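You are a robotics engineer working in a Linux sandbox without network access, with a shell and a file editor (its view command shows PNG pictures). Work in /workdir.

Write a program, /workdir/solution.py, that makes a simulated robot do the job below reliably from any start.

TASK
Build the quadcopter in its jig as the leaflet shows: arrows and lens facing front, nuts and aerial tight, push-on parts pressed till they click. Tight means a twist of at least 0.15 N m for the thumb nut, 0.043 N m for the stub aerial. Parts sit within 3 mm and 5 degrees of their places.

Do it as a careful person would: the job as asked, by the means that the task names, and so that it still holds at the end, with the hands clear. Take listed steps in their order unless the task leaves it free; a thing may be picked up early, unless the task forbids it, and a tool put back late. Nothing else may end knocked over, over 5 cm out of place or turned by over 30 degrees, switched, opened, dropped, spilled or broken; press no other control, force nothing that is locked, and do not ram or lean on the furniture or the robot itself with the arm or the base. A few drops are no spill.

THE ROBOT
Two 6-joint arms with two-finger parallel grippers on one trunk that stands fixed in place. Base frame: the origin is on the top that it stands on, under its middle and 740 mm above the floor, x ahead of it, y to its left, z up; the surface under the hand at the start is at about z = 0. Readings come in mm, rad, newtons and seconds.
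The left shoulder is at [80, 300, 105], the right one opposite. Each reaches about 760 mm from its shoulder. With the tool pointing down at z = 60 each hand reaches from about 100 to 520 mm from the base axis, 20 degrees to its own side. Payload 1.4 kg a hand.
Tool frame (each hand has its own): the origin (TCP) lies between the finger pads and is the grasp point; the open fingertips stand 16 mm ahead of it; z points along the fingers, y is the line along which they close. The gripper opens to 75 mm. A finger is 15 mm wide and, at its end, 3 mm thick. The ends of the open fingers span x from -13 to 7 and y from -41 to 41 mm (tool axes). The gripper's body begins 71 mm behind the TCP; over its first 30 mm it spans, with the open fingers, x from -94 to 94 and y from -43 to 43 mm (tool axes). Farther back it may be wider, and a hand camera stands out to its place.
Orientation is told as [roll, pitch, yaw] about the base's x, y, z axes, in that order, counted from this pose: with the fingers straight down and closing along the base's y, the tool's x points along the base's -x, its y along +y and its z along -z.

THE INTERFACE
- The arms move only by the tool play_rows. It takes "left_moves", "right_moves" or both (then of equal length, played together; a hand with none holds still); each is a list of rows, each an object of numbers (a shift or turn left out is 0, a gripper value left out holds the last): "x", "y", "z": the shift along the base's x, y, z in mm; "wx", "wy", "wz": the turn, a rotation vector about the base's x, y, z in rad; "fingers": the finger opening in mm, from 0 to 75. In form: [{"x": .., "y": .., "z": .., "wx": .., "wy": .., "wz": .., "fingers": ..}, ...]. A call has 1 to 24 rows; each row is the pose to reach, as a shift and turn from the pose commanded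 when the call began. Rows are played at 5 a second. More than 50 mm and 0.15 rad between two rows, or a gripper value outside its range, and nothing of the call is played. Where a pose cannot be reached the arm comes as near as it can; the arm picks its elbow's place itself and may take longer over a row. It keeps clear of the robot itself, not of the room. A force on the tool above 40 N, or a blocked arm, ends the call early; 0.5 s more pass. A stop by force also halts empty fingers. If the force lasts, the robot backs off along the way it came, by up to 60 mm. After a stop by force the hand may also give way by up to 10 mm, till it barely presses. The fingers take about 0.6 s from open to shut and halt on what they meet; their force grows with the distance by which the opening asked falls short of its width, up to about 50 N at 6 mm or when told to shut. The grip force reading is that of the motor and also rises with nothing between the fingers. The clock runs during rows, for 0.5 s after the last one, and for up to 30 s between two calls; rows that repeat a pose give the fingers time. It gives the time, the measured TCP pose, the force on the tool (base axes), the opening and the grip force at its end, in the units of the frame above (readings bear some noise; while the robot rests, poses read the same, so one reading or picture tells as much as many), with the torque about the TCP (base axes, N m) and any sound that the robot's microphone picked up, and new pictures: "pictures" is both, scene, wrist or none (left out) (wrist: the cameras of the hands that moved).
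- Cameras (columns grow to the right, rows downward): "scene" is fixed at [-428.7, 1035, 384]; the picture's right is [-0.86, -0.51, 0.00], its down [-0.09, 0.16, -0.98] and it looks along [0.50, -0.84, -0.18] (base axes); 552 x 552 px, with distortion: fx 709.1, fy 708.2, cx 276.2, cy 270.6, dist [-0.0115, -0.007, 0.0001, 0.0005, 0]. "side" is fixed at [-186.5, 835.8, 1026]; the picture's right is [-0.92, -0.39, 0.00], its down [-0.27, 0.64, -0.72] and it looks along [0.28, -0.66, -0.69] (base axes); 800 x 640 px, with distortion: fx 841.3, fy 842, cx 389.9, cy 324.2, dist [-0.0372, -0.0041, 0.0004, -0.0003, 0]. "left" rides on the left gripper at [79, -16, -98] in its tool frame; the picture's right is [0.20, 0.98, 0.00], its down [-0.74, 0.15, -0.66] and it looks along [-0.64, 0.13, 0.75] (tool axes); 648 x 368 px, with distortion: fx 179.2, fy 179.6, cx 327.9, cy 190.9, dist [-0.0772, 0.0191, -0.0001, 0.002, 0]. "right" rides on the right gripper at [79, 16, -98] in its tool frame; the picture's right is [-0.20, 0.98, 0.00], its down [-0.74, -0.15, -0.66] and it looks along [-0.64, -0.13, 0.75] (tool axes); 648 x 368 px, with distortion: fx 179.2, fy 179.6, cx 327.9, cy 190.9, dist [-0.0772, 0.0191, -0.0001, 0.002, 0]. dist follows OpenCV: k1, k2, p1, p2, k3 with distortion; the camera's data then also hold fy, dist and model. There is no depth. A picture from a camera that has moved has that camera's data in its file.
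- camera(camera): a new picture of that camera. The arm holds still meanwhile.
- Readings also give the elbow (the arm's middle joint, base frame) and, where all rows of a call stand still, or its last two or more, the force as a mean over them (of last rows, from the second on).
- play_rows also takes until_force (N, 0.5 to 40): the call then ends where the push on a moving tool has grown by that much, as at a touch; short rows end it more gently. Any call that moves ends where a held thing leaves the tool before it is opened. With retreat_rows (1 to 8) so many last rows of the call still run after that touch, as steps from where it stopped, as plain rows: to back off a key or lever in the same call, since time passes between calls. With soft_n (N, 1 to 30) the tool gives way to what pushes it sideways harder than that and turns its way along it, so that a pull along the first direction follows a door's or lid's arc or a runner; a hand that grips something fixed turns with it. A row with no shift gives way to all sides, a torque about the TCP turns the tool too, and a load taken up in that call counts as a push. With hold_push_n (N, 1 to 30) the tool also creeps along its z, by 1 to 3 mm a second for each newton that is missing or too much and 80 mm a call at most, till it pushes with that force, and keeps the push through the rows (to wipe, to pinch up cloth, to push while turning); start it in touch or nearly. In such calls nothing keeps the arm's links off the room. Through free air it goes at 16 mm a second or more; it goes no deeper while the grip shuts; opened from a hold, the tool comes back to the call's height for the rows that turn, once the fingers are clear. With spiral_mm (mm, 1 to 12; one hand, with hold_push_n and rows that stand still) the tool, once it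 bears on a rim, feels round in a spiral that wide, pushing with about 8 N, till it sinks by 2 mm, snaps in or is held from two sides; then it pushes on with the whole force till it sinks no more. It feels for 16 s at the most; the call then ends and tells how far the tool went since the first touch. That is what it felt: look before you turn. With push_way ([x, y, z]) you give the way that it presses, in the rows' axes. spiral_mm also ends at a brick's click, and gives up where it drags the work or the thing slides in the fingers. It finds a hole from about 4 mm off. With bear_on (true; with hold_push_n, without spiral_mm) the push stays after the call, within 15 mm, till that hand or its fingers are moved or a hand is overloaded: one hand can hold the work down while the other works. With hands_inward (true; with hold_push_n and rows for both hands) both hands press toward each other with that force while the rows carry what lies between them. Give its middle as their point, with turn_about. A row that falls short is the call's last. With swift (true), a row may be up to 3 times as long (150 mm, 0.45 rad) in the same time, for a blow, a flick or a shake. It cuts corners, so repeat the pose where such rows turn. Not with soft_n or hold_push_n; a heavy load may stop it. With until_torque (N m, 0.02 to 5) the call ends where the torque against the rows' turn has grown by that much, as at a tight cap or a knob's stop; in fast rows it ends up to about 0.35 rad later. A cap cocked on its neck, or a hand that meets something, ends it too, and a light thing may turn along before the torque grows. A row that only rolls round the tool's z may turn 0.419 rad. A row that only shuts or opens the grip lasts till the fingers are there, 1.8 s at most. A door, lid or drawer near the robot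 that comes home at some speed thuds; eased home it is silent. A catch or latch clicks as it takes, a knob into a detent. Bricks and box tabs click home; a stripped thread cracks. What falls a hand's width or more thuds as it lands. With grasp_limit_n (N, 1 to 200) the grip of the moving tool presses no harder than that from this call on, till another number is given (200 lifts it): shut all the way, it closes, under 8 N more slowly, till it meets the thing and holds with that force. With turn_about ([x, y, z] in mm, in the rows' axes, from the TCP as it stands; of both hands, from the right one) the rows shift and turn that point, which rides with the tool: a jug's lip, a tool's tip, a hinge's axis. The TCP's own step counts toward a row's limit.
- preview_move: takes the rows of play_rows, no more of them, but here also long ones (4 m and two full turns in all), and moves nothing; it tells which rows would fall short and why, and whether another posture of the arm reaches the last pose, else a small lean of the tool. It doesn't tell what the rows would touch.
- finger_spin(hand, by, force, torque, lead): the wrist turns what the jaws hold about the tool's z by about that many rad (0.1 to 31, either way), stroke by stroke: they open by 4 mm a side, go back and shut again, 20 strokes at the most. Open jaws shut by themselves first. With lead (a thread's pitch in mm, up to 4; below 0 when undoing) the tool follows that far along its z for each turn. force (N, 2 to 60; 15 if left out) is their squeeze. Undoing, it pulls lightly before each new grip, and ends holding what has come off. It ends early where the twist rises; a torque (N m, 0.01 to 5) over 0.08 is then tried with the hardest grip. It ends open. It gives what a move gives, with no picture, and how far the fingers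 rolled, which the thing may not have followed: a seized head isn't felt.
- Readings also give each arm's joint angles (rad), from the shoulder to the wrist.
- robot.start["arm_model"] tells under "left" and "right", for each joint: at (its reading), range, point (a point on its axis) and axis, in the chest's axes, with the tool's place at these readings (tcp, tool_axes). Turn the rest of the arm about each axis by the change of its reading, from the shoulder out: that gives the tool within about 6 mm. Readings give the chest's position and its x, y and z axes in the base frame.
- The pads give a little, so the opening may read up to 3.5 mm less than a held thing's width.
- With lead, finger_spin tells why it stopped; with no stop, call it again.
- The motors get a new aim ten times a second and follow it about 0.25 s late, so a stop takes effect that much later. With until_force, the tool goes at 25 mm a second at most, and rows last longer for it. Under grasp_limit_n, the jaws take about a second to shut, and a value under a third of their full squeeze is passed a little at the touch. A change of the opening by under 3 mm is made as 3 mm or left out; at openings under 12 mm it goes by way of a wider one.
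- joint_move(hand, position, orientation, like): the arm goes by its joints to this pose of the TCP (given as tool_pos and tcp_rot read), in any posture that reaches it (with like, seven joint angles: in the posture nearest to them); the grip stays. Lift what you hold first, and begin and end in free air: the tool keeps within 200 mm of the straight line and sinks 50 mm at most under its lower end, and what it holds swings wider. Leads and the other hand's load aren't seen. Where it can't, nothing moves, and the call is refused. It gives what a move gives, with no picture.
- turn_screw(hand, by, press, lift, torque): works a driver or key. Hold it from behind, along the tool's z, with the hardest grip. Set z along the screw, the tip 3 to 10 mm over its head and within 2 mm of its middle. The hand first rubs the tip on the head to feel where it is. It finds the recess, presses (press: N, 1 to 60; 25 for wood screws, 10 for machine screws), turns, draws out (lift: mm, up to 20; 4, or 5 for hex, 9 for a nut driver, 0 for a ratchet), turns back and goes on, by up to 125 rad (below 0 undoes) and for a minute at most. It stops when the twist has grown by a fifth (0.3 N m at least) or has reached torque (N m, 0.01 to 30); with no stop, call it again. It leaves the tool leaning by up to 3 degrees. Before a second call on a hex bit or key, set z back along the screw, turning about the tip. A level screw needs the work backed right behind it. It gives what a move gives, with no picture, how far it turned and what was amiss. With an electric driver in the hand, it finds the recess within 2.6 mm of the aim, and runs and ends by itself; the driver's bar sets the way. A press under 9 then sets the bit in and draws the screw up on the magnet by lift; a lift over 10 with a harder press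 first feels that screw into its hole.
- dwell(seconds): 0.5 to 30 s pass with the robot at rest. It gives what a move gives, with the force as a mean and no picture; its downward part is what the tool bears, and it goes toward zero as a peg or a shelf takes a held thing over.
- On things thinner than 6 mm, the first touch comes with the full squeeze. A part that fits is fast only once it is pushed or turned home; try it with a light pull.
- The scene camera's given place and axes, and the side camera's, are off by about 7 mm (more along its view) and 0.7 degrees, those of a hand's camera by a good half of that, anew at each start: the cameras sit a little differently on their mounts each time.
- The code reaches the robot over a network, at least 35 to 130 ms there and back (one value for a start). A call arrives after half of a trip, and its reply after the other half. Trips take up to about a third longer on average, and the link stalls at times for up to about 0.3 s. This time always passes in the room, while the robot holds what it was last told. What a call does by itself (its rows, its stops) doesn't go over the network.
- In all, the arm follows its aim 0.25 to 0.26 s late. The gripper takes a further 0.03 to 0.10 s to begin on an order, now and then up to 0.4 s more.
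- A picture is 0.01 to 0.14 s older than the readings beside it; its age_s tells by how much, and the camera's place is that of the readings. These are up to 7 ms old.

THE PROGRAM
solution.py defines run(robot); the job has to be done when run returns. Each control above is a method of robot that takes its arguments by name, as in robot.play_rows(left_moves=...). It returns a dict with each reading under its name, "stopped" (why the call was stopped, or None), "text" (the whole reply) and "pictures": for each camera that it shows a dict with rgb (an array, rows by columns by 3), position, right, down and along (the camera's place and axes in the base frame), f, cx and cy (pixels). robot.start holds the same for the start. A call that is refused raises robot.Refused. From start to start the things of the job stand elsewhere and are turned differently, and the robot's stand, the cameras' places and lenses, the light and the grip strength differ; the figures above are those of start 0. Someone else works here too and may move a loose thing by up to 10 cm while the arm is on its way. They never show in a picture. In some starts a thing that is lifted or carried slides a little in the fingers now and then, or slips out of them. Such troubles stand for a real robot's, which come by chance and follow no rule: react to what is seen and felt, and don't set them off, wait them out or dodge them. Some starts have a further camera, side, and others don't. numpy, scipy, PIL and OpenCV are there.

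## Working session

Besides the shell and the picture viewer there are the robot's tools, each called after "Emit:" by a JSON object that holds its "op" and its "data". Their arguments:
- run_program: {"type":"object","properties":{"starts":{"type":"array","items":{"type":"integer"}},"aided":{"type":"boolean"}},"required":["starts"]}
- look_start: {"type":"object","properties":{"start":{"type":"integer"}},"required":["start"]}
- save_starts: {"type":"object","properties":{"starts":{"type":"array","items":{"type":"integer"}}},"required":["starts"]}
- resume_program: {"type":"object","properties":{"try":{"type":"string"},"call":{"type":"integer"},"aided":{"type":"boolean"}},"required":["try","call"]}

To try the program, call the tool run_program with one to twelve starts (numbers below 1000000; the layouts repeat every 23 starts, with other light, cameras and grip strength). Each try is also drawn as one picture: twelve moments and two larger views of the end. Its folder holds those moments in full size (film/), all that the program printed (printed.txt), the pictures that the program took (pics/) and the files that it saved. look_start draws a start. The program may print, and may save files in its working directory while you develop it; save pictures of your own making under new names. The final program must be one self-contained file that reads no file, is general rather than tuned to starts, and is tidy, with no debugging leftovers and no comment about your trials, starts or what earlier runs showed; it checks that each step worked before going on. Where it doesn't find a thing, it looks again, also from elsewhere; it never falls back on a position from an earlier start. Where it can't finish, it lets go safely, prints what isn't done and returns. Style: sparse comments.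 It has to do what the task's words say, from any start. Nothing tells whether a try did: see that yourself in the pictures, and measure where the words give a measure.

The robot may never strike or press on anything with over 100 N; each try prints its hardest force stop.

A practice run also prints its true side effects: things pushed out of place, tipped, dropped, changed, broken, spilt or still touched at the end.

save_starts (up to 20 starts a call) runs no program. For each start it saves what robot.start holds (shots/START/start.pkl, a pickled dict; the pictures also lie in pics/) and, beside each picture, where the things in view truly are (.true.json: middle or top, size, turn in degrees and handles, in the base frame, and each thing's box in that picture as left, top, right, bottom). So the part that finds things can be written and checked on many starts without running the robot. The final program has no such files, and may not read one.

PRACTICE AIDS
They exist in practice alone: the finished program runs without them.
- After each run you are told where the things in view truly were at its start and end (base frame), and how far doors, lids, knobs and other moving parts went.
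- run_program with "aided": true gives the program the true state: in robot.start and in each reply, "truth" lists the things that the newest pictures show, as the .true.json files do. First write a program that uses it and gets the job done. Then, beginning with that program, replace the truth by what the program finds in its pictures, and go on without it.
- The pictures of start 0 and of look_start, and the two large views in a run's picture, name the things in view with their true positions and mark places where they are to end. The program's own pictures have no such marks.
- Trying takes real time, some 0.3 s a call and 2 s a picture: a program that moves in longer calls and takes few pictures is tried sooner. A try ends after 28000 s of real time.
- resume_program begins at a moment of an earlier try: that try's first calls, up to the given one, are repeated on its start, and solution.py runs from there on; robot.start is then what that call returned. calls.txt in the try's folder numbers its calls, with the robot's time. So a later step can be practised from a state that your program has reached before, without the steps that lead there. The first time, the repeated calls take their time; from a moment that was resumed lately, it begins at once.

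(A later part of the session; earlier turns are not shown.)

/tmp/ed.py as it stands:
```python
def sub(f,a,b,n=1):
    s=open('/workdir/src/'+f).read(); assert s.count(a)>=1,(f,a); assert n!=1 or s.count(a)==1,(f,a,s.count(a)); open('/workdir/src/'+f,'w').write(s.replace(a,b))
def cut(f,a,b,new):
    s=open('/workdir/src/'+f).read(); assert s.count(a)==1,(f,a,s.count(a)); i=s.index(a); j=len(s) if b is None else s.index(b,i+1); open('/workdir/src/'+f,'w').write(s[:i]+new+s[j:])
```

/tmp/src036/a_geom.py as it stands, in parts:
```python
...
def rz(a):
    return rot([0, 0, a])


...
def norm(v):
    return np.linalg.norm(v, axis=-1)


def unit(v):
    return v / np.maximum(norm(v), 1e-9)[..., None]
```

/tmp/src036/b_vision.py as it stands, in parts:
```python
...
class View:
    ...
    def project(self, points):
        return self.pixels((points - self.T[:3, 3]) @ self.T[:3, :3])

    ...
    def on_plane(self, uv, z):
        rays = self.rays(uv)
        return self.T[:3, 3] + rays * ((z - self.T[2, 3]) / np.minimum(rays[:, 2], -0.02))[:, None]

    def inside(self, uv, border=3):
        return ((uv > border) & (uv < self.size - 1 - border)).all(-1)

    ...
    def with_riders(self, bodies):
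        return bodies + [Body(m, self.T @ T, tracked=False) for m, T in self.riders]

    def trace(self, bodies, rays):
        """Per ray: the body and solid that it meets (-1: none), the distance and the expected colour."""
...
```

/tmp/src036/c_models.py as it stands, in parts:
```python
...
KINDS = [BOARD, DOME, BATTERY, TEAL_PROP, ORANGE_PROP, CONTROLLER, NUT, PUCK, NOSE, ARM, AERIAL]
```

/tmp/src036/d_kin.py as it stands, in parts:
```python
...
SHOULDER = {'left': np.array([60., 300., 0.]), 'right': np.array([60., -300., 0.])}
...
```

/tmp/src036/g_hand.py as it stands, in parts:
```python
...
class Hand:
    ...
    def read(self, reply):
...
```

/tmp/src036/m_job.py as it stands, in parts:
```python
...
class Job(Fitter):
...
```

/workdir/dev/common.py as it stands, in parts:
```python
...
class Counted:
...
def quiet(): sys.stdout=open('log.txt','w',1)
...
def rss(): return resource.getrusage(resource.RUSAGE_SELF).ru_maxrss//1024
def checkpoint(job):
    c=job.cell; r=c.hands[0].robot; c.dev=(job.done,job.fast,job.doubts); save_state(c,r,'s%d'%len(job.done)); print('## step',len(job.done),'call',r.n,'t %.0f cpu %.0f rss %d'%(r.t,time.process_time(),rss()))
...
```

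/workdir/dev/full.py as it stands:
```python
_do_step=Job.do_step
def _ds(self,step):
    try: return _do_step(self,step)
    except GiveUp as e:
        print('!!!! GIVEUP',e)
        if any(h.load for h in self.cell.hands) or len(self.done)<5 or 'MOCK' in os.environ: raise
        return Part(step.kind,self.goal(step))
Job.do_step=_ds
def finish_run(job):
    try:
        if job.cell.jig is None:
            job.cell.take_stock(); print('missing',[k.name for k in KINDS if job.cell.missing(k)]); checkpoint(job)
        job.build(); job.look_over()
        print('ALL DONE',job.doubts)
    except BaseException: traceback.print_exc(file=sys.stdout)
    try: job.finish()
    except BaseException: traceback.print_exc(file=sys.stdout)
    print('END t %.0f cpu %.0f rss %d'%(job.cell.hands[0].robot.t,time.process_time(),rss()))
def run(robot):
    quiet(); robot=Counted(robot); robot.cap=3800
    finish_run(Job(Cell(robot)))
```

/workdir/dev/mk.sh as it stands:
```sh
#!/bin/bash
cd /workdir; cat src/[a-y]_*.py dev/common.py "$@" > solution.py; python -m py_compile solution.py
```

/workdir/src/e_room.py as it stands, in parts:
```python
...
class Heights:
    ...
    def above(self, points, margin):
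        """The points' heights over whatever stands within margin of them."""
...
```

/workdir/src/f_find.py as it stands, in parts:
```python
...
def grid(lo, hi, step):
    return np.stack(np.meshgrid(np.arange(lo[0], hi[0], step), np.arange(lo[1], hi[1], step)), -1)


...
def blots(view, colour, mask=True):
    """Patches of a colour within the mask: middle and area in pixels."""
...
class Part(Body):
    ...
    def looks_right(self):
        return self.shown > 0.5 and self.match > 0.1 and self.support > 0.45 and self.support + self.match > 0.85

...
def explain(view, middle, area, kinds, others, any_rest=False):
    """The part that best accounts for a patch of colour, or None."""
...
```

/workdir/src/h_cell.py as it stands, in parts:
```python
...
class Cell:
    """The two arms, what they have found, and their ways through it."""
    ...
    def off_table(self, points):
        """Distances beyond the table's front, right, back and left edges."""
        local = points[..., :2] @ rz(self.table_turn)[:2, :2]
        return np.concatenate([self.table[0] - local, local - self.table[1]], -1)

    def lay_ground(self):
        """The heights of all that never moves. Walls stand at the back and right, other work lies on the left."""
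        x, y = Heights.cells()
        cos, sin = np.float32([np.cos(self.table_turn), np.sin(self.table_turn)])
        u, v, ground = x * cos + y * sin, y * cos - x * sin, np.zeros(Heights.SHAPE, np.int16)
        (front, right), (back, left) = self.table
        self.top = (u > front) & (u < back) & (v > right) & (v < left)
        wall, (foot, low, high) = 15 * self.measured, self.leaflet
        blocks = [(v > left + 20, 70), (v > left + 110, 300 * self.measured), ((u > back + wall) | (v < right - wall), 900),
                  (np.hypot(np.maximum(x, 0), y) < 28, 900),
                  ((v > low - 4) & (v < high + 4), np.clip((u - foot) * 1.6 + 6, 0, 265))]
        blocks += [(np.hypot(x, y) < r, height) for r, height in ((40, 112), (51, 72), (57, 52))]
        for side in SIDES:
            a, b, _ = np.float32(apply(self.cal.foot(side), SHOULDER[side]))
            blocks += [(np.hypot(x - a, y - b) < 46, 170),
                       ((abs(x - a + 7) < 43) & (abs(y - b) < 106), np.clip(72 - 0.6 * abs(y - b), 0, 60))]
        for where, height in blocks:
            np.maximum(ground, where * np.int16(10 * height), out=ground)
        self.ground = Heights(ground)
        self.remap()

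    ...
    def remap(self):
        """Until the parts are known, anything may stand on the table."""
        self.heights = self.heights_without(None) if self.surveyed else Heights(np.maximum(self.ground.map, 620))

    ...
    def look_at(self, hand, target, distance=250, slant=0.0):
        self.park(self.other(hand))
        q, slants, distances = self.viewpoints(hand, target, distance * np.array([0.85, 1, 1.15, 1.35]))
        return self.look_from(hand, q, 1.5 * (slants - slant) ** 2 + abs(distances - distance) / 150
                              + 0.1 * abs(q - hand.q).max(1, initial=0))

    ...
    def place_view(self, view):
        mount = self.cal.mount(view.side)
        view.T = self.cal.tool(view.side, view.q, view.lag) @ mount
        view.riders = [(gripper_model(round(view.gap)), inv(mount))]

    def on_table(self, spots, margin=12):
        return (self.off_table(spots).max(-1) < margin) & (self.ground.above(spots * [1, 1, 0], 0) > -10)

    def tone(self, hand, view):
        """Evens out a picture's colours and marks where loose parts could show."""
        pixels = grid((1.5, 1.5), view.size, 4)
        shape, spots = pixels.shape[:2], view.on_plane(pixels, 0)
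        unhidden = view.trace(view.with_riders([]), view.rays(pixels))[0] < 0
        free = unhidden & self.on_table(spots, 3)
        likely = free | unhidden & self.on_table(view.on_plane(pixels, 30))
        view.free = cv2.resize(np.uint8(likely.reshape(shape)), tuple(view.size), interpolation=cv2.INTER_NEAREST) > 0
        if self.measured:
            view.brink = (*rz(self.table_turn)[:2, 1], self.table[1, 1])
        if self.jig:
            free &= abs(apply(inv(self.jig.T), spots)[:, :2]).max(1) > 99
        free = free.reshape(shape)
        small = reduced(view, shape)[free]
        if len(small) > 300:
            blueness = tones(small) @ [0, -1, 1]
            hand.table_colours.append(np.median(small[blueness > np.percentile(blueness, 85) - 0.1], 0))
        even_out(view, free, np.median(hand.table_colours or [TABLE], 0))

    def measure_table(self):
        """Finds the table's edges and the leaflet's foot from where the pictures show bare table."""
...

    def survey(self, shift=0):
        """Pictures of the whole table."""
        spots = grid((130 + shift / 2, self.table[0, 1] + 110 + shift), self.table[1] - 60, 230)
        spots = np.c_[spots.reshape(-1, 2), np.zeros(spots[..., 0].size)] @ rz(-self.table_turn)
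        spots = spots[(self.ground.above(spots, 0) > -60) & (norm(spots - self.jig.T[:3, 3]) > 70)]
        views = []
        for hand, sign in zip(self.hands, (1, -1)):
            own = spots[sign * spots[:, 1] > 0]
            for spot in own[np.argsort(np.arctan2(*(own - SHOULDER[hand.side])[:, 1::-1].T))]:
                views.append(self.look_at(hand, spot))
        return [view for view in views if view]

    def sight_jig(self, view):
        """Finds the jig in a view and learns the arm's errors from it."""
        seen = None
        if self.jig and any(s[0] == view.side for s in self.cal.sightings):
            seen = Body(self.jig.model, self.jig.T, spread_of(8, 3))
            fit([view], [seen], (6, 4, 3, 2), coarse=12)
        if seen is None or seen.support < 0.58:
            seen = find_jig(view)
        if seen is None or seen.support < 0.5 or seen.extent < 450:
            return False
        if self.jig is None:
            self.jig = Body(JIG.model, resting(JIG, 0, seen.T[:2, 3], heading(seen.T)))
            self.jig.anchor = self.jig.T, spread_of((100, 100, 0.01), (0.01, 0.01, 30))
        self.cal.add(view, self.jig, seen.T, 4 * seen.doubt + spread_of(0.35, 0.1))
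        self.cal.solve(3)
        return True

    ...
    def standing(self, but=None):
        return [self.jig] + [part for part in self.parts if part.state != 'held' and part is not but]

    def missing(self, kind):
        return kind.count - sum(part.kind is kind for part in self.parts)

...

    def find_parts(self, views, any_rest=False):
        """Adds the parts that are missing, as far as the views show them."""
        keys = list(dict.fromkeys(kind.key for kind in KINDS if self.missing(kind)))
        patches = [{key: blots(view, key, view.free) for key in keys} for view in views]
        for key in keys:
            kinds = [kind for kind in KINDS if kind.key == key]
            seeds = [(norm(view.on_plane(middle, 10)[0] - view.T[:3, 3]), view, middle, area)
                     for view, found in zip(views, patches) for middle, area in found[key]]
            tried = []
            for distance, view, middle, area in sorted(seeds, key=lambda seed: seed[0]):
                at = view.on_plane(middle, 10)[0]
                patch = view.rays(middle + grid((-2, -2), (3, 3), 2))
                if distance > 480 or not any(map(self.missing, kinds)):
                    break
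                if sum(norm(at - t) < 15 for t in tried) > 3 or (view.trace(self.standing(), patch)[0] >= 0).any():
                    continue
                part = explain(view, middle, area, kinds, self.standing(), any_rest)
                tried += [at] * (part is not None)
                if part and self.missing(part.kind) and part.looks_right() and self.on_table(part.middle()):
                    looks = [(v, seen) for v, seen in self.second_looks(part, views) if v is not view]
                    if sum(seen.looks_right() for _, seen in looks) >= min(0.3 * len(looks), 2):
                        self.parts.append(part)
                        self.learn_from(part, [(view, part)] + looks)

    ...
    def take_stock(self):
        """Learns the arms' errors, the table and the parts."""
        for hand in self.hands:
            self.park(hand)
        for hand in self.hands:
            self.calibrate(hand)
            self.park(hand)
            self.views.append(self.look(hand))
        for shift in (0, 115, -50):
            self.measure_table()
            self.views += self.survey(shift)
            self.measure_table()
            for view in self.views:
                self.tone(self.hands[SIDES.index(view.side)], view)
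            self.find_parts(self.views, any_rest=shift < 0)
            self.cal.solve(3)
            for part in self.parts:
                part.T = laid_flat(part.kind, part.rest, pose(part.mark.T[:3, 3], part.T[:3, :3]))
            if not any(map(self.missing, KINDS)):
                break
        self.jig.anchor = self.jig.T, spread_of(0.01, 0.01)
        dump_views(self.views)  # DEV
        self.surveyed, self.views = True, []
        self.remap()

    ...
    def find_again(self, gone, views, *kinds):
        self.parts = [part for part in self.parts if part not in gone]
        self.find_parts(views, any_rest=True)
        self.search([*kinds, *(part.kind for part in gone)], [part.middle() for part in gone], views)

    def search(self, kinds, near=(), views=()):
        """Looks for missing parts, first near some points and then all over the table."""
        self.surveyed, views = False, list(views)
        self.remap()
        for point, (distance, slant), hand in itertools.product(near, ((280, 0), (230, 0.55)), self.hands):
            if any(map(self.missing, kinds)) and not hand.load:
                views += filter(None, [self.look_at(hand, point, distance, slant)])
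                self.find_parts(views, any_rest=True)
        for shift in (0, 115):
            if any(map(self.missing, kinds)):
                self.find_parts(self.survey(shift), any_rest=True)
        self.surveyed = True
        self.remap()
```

View /workdir/pics/a.png

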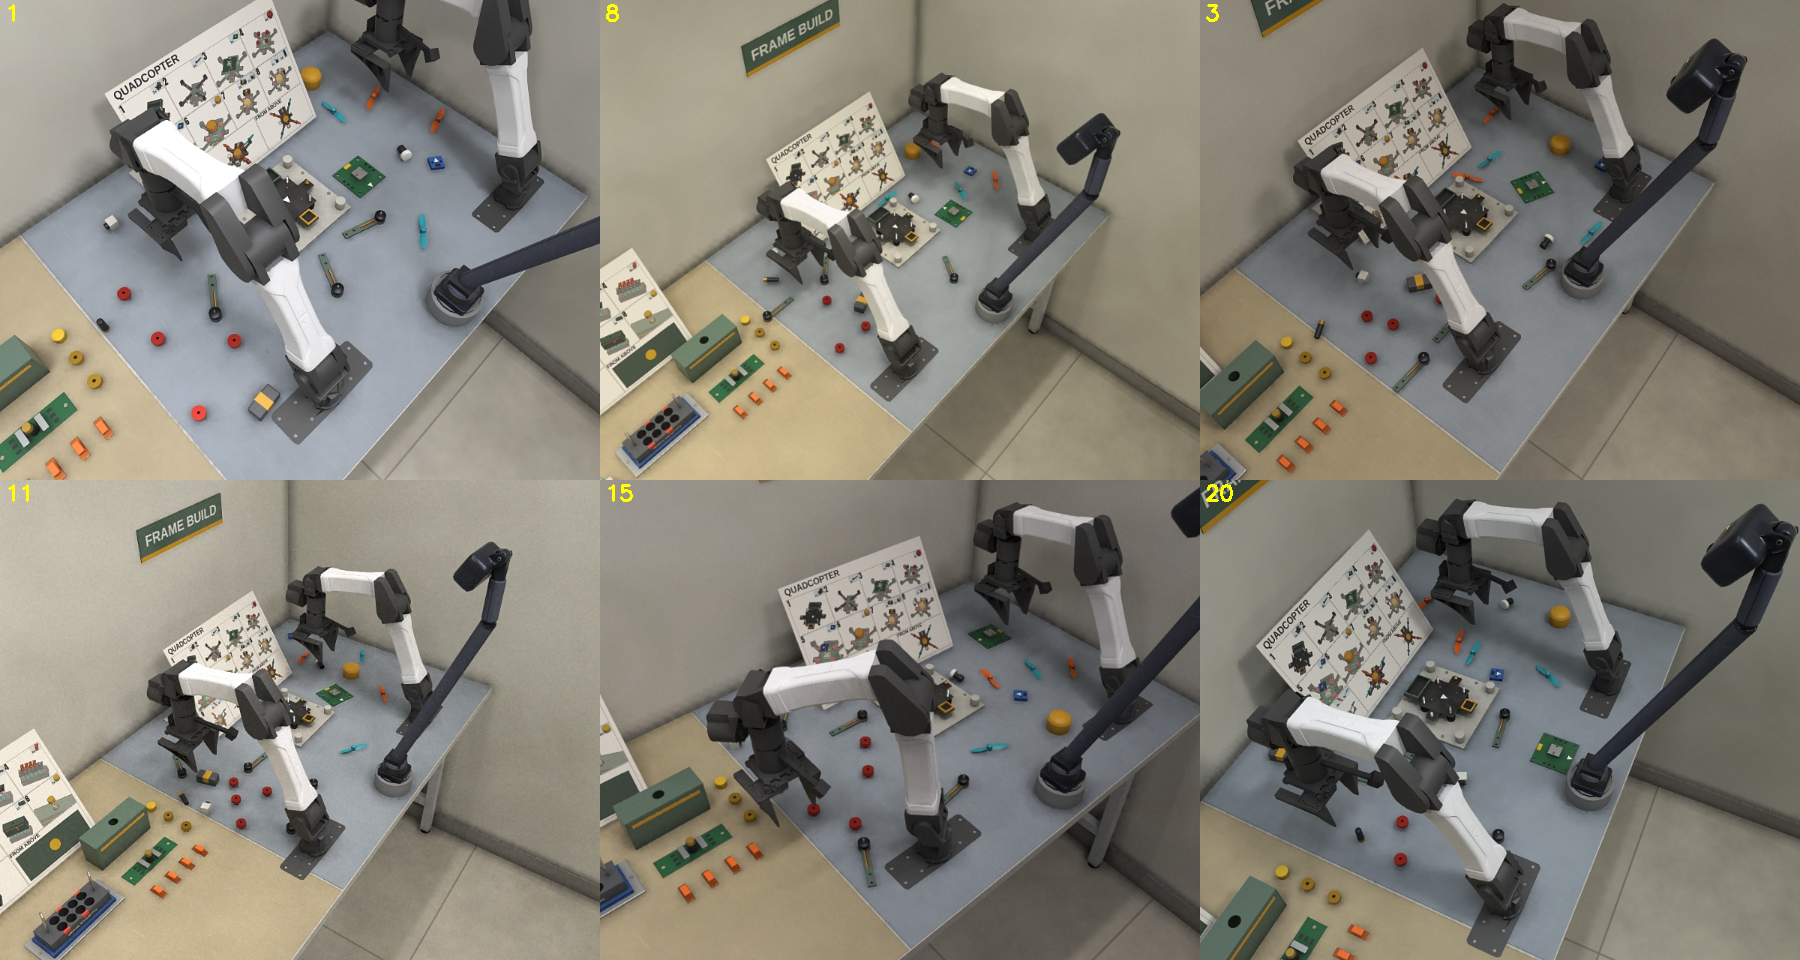

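```bash
cd /workdir && cat > /tmp/e1.py <<'EOF'
exec(open('/tmp/ed.py').read())
sub('h_cell.py','''        blocks = [(v > left + 20, 70), (v > left + 110, 300 * self.measured), ((u > back + wall) | (v < right - wall), 900),
                  (np.hypot(np.maximum(x, 0), y) < 28, 900),
''','''        other_work = np.where(v > left + 110, 300 if self.measured else 70, 70)
        for part in self.parts:
            if part.state == 'loose' and self.off_table(part.middle())[3] > -15:
                away = np.hypot(x - part.middle()[0], y - part.middle()[1]) - part.kind.radius
                other_work = np.select([away < 22, away < 110], [0, np.minimum(other_work // 2, 75)], other_work)
        blocks = [(v > left + 20, other_work), ((u > back + wall) | (v < right - wall) | (np.hypot(np.maximum(x, 0), y) < 28), 900),
''')
sub('h_cell.py','''    def on_table(self, spots, margin=12):
        return (self.off_table(spots).max(-1) < margin) & (self.ground.above(spots * [1, 1, 0], 0) > -10)
''','''    def on_table(self, spots, margin=12, beyond=0):
        """beyond is how much of the bench that joins the table on the left counts as well."""
        off = self.off_table(spots)
        next_door = (off[..., :3].max(-1) < 0) & (off[..., 3] > 0) & (off[..., 3] < beyond)
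        return next_door | (off.max(-1) < margin) & (self.ground.above(spots * [1, 1, 0], 0) > -10)
''')
sub('h_cell.py','likely = free | unhidden & self.on_table(view.on_plane(pixels, 30))','likely = free | unhidden & self.on_table(view.on_plane(pixels, 30), beyond=130)')
cut('h_cell.py','    def survey(self, shift=0):','    def sight_jig','''    def open_to(self, view, spots):
        """Which spots a view shows from near by and from well above."""
        self.place_view(view)
        rays = spots - view.T[:3, 3]
        passing = spots - np.linspace(0.4, 0.9, 6)[:, None, None] * rays
        return (view.inside(view.project(spots), 20) & (norm(rays) < 350) & (unit(rays)[:, 2] < -0.55)
                & (view.trace(view.with_riders([]), unit(rays))[0] < 0) & (self.ground.above(passing, 0).min(0) > 0))

    def survey(self, views, times):
        """Adds views until every spot within reach has been seen so many times."""
        spots = grid(self.table[0] + [90, 30], self.table[1] + [-30, 50], 30).reshape(-1, 2)
        spots = np.c_[spots, np.zeros(len(spots))] @ rz(-self.table_turn)
        spots = spots[self.on_table(spots, 0, 50) & (abs(spots - self.jig.T[:3, 3]).max(1) > 105)]
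        seen = sum((self.open_to(view, spots) for view in views), np.zeros(len(spots)))
        for hand, sign in zip(self.hands, (1, -1)):
            own = (sign * spots[:, 1] > 0) & (norm(spots - SHOULDER[hand.side]) < 680)
            for _ in range(7):
                wanting = spots[own & (seen < times)]
                if len(wanting) < 3:
                    break
                around = norm(wanting[:, None] - wanting) < 120
                target = wanting[around.sum(1).argmax()]
                own &= norm(spots - target) > 45
                view = self.look_at(hand, target)
                if view:
                    views.append(view)
                    seen += self.open_to(view, spots)

''')
sub('h_cell.py','''    def find_parts(self, views, any_rest=False):
        """Adds the parts that are missing, as far as the views show them."""''','''    def find_parts(self, views, anyhow=False):
        """Adds the missing parts that the views show; with anyhow also those that have tipped or lie off the table."""''')
sub('h_cell.py','''            seeds = [(norm(view.on_plane(middle, 10)[0] - view.T[:3, 3]), view, middle, area)
                     for view, found in zip(views, patches) for middle, area in found[key]]
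            tried = []
            for distance, view, middle, area in sorted(seeds, key=lambda seed: seed[0]):
                at = view.on_plane(middle, 10)[0]
                patch = view.rays(middle + grid((-2, -2), (3, 3), 2))
                if distance > 480 or not any(map(self.missing, kinds)):
                    break
                if sum(norm(at - t) < 15 for t in tried) > 3 or (view.trace(self.standing(), patch)[0] >= 0).any():
                    continue
                part = explain(view, middle, area, kinds, self.standing(), any_rest)
                tried += [at] * (part is not None)
                if part and self.missing(part.kind) and part.looks_right() and self.on_table(part.middle()):
''','''            seeds = [(view.on_plane(middle, 10)[0], view, middle, area)
                     for view, found in zip(views, patches) for middle, area in found[key]]
            seeds.sort(key=lambda seed: norm(seed[0] - seed[1].T[:3, 3]) + 500 * (self.off_table(seed[0])[3] > 12))
            tried = []
            for at, view, middle, area in seeds:
                patch = view.rays(middle + grid((-2, -2), (3, 3), 2))
                if (not any(map(self.missing, kinds)) or norm(at - view.T[:3, 3]) > 480 or self.off_table(at)[3] > beyond + 20
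                        or sum(norm(at - t) < 15 for t in tried) > 3 or (view.trace(self.standing(), patch)[0] >= 0).any()):
                    continue
                part = explain(view, middle, area, kinds, self.standing(), anyhow)
                tried += [at] * (part is not None)
                if part and self.missing(part.kind) and part.looks_right() and self.on_table(part.middle(), beyond=beyond):
''')
sub('h_cell.py','''        patches = [{key: blots(view, key, view.free) for key in keys} for view in views]
''','''        patches = [{key: blots(view, key, view.free) for key in keys} for view in views]
        beyond = 115 if anyhow else 20
''')
sub('h_cell.py','''        for shift in (0, 115, -50):
            self.measure_table()
            self.views += self.survey(shift)
''','''        for times in (2, 4, 6):
            self.measure_table()
            self.survey(self.views, times)
''')
sub('h_cell.py','self.find_parts(self.views, any_rest=shift < 0)','self.find_parts(self.views, anyhow=times > 4)')
sub('h_cell.py','''        self.surveyed, self.views = True, []
        self.remap()''','''        self.surveyed, self.views = True, []
        self.lay_ground()''')
sub('h_cell.py','''        for shift in (0, 115):
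            if any(map(self.missing, kinds)):
                self.find_parts(self.survey(shift), any_rest=True)
        self.surveyed = True
        self.remap()''','''        for times in (1, 3):
            if any(map(self.missing, kinds)):
                self.survey(views, times)
                self.find_parts(views, anyhow=True)
        self.surveyed = True
        self.lay_ground()''')
sub('h_cell.py','any_rest=True','anyhow=True',0)
EOF
python /tmp/e1.py; grep -h '^measured motor' runs/036_*/log.txt | awk '{print $NF}' | tr -d ']' | paste - - - - ; ls -d runs/036_*; cat dev/mock.py | head -150
```

```text
	0.8	0.2	-2.8
2.3	0.8	-3.5	
0.6	2.7	-1.7	0.2
	1.3	-2.2	
-1.5	-3.3	0.3	-1.4
0.5	2.9	1.7	-1.8
-1.1	-1.7	-0.5	-2.4
0.2	-2.4	0.3	-2.8
-0.5	0.9	-0.4	-2.6
-0.2		-0.6	-2.6
runs/036_start69
runs/036_start70
runs/036_start71
runs/036_start72
runs/036_start73
runs/036_start74
runs/036_start75
runs/036_start76
runs/036_start77
runs/036_start78
runs/036_start79
runs/036_start80
exec(open('dev/lib.py').read()); exec(open('dev/full.py').read())
def cell_for(s):
    if s<8: return load_layout(s)
    c=load_state(glob.glob('runs/02[12]_start%d/ck_*_stock.pkl'%s)[0],None)
    for h in c.hands: h.q=h.aim=PARKED
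    return c
class Mock:
    class Refused(Exception): pass
    def __init__(s,layout,seed,trouble):
        s.c=cell_for(layout); s.rng=np.random.default_rng(seed); s.p=trouble; s.t=0
        s.S=pickle.load(open('shots/0/start.pkl','rb'))
        s.T={h:toolT(s.S,h) for h in SIDES}; s.cmd=dict(s.T); s.gap={h:75. for h in SIDES}; s.held={h:None for h in SIDES}; s.F={h:0 for h in SIDES}
        s.parts=s.c.parts; s.seats=[(st.kind,s.c.jig.T@st.seat) for st in STEPS]; s.rays={}
        for p in s.parts: p.turned=0; p.clicked=False; p.fine=skin(p.model.solids,2.5); p.stubborn=s.rng.random()<3*s.p
        s.start=s.reply(None,None,[])
    def reply(s,stopped,heard,pics):
        r=dict(time_s=s.t,stopped=stopped,heard=heard,text='',pictures={h:s.render(h) for h in pics})
        for h in SIDES:
            r.update({h+'_tool_pos':s.T[h][:3,3],h+'_tcp_rot':Rotation.from_matrix(s.T[h][:3,:3]@DOWN).as_euler('xyz'),h+'_finger_gap':s.gap[h],h+'_force':[0,0,s.F[h]],h+'_torque':[0,0,0],h+'_joint angles':[0]*7})
        return r
    def true(s,h):
        return s.c.cal.tool(h,joints(h,s.T[h]))
    def render(s,h):
        pic=dict(s.S['pictures'][h]); v=View(pic,np.eye(4))
        if h not in s.rays: s.rays[h]=np.float32(v.rays(grid((0,0),v.size,1))).reshape(368,648,3)
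        tool=s.true(h); v.T=tool@MOUNT[h]; R=s.rays[h]@np.float32(v.T[:3,:3].T); eye=v.T[:3,3]
        P=np.float32(eye)+R*(-np.float32(eye[2])/np.minimum(R[...,2],-0.02))[...,None]
        im=np.where((s.c.off_table(P).max(-1)<0)[...,None],np.float32(TABLE),np.float32([150,130,110]))
        L=P[...,:2]@rz(s.c.table_turn)[:2,:2]; f,lo,hi=s.c.leaflet
        im[(L[...,0]>f)&(L[...,0]<f+200)&(L[...,1]>lo)&(L[...,1]<hi)]=(200,195,185)
        depth=np.full((368,648),1e5)
        for b in [s.c.jig,*s.parts,Body(gripper_model(round(s.gap[h])),tool)]:
            loc=apply(inv(v.T)@b.T,b.model.corners)
            if loc[:,2].max()<5: continue
            uv=v.pixels(loc); a=np.clip(uv.min(0)-6,0,v.size).astype(int); e=np.clip(uv.max(0)+6,0,v.size).astype(int)
            if (e<=a).any(): continue
            for y in range(a[1],e[1],40):
                sl=np.s_[y:min(y+40,e[1]),a[0]:e[0]]; w,_,d,col=v.trace([b],np.float64(R[sl].reshape(-1,3))); sh=depth[sl].shape
                m=d.reshape(sh)<depth[sl]; depth[sl][m]=d.reshape(sh)[m]; im[sl][m]=col.reshape(*sh,3)[m]
        pic['rgb']=np.uint8(np.clip(cv2.GaussianBlur(im,(0,0),0.7)+s.rng.normal(0,1.5,im.shape[:2])[...,None],0,255)); return pic
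    def seat_of(s,p):
        for k,T in s.seats:
            if k is p.kind and norm((p.T-T)[:2,3])<4 and p.T[2,3]<T[2,3]+25: return T
    def drop(s,p):
        T=s.seat_of(p)
        if T is not None:
            p.T=shifted(p.T,T[:3,3]-p.T[:3,3]+UP*(p.kind in PUSHED and not p.clicked)); return
        if abs(p.middle()-s.c.jig.T[:3,3])[:2].max()<120: p.T=shifted(p.T,np.r_[s.free_spot(p.middle(),200)-p.middle()[:2],0])
        r=int(np.argmax([max(X[2,:3]@p.T[2,:3] for X in ([T] if p.kind.fold else [T@pose(R=rz(a)) for a in np.arange(24)*PI/12])) for T in p.kind.rests]))
        if p.kind.fold: turn=heading(p.T@inv(p.kind.rests[r]))
        else: turn=np.arctan2(p.T[1,2],p.T[0,2])-np.arctan2(p.kind.rests[r][1,2],p.kind.rests[r][0,2])
        p.T=resting(p.kind,r,p.middle(),turn)
    def free_spot(s,at,r):
        for _ in range(500):
            x=at[:2]+s.rng.uniform(-r,r,2)
            if abs(x-s.c.jig.T[:2,3]).max()>135 and 130<x[0]<430 and abs(x[1])<300 and min(norm(x-q.middle()[:2]) for q in s.parts)>55: return x
        return at[:2]
    def play_rows(s,pictures='none',swift=False,until_torque=None,**moves):
        (name,rows),=moves.items(); h=name[:-6]; assert 1<=len(rows)<=24
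        steps=np.array([[0]*6]+[[r[k] for k in ROW_KEYS] for r in rows]); k=3 if swift else 1
        for a,b in zip(steps,steps[1:]):
            if norm(b[:3]-a[:3])>50*k or norm(rotvec(rot(b[3:])@rot(a[3:]).T))>0.15*k: print('MOCK refused',a,b); raise s.Refused('too long')
        T0,stopped,heard=s.cmd[h],None,None
        for row,st in zip(rows,steps[1:]):
            s.t+=0.2; before=s.T[h]; s.cmd[h]=s.T[h]=nudged(T0,st); s.F[h]=0
            q=joints(h,s.T[h])
            if not slack(q)>-0.03: print('MOCK out of range',q); s.cmd[h]=s.T[h]=before; stopped='blocked'; break
            tool=s.true(h)
            if s.held[h]:
                p,G=s.held[h]; T=s.seat_of(p); p.T=tool@G
                if T is None: pen=-apply(p.T,p.model.corners)[:,2].min()
                else:
                    th=THREADS.get(p.kind); pen=T[2,3]-p.T[2,3]+(max(th.length-p.turned*th.pitch/2/PI,0) if th else 1.2*(p.kind in PUSHED and not p.clicked))
                    if th and pen>-2:
                        p.turned+=max(-gap_between(s.T[h],before)[5],0)
                        if until_torque and p.turned*th.pitch/2/PI>th.length+p.stubborn*1.25*th.length: stopped='torque'
                    if p.kind in PUSHED and not p.clicked and pen*0.6>15 and not p.stubborn: p.clicked=True; heard='snap'
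                if pen>0:
                    s.T[h]=shifted(s.T[h],pen*UP); s.F[h]=0.6*pen
                    if pen>4 and p.kind not in THREADS: s.T[h]=before
                    p.T=s.true(h)@G
                elif pen<-30 and T is None and s.rng.random()<s.p/40: print('MOCK slip',p.kind.name); s.held[h]=None; s.gap[h]=0.; s.drop(p); stopped='slipped'
            elif s.gap[h]<9:
                for p in s.parts:
                    pen=p.T[2,3]+p.model.corners[:,2].max()-apply(tool,[0,0,15.8])[2]
                    if p.kind in PUSHED and s.seat_of(p) is not None and norm((p.T[:3,3]-apply(s.c.cal.tool(h,joints(h,before)),[0,0,15.8]))[:2])<8 and pen>0:
                        s.T[h]=before if pen>3 else shifted(s.T[h],pen*UP); s.F[h]=0.6*pen
                        if pen*0.6>15 and not p.clicked: p.clicked=True; heard='snap'
            if 'fingers' in row:
                g=row['fingers']; assert 0<=g<=75
                if s.held[h] and g>s.gap[h]: p=s.held[h][0]; s.held[h]=None; s.drop(p)
                elif g<s.gap[h] and not s.held[h]:
                    for p in s.parts:
                        L=apply(inv(tool)@p.T,p.fine); L=L[(abs(L[:,0])<6.5)&(L[:,2]<15.8)&(L[:,2]>-12)&(abs(L[:,1])<s.gap[h]/2)]
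                        if len(L)>3 and np.ptp(L[:,1])>g+1:
                            p.T=shifted(p.T,-tool[:3,1]*(L[:,1].min()+L[:,1].max())/2); g=np.ptp(L[:,1])-1.2; s.held[h]=p,inv(tool)@p.T; break
                    if g>9 and not s.held[h] and s.rng.random()<s.p:
                        p=min((p for p in s.parts if s.seat_of(p) is None),key=lambda p:norm(p.middle()-tool[:3,3]))
                        p.T=shifted(p.T,np.r_[s.free_spot(p.middle(),80)-p.middle()[:2],0]); print('MOCK moved',p.kind.name)
                if not s.held[h] or g>0: s.gap[h]=g
            if stopped: s.cmd[h]=s.T[h]; break
        s.t+=0.6
        return s.reply(stopped,heard,[h]*(pictures=='wrist'))
_init=Exception.__init__
def _fi(self,*a): _init(self,*a); print('   FAULT',a,' < '.join('%s:%d'%(f.name,f.lineno) for f in traceback.extract_stack()[-2:-7:-1]))
Fault.__init__=_fi
if __name__=='__main__':
    m=Mock(int(sys.argv[1]),int(sys.argv[2]),float(sys.argv[3])); os.makedirs('/tmp/mock',exist_ok=True); os.chdir('/tmp/mock'); print('rss',rss())
    finish_run(Job(Cell(Counted(m))))
    print('unseated',[p.kind.name for p in m.parts if m.seat_of(p) is None],'unclicked',[p.kind.name for p in m.parts if p.kind in PUSHED and not p.clicked])
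```

```bash
cd /workdir && cat > dev/e18.py <<'EOF'
_survey=Cell.survey
def _sv(self,views,times):
    n=len(views); _survey(self,views,times); print('survey',times,n,'->',len(views),'t %.0f'%self.hands[0].robot.t)
Cell.survey=_sv
def run(robot):
    quiet(); robot=Counted(robot); robot.cap=900
    job=Job(Cell(robot))
    try:
        job.cell.take_stock(); print('missing',[k.name for k in KINDS if job.cell.missing(k)]); checkpoint(job)
    except BaseException: traceback.print_exc(file=sys.stdout)
    print('END t %.0f cpu %.0f rss %d'%(robot.t,time.process_time(),rss()))
EOF
dev/mk.sh dev/e18.py
```

```text
(no output)
```

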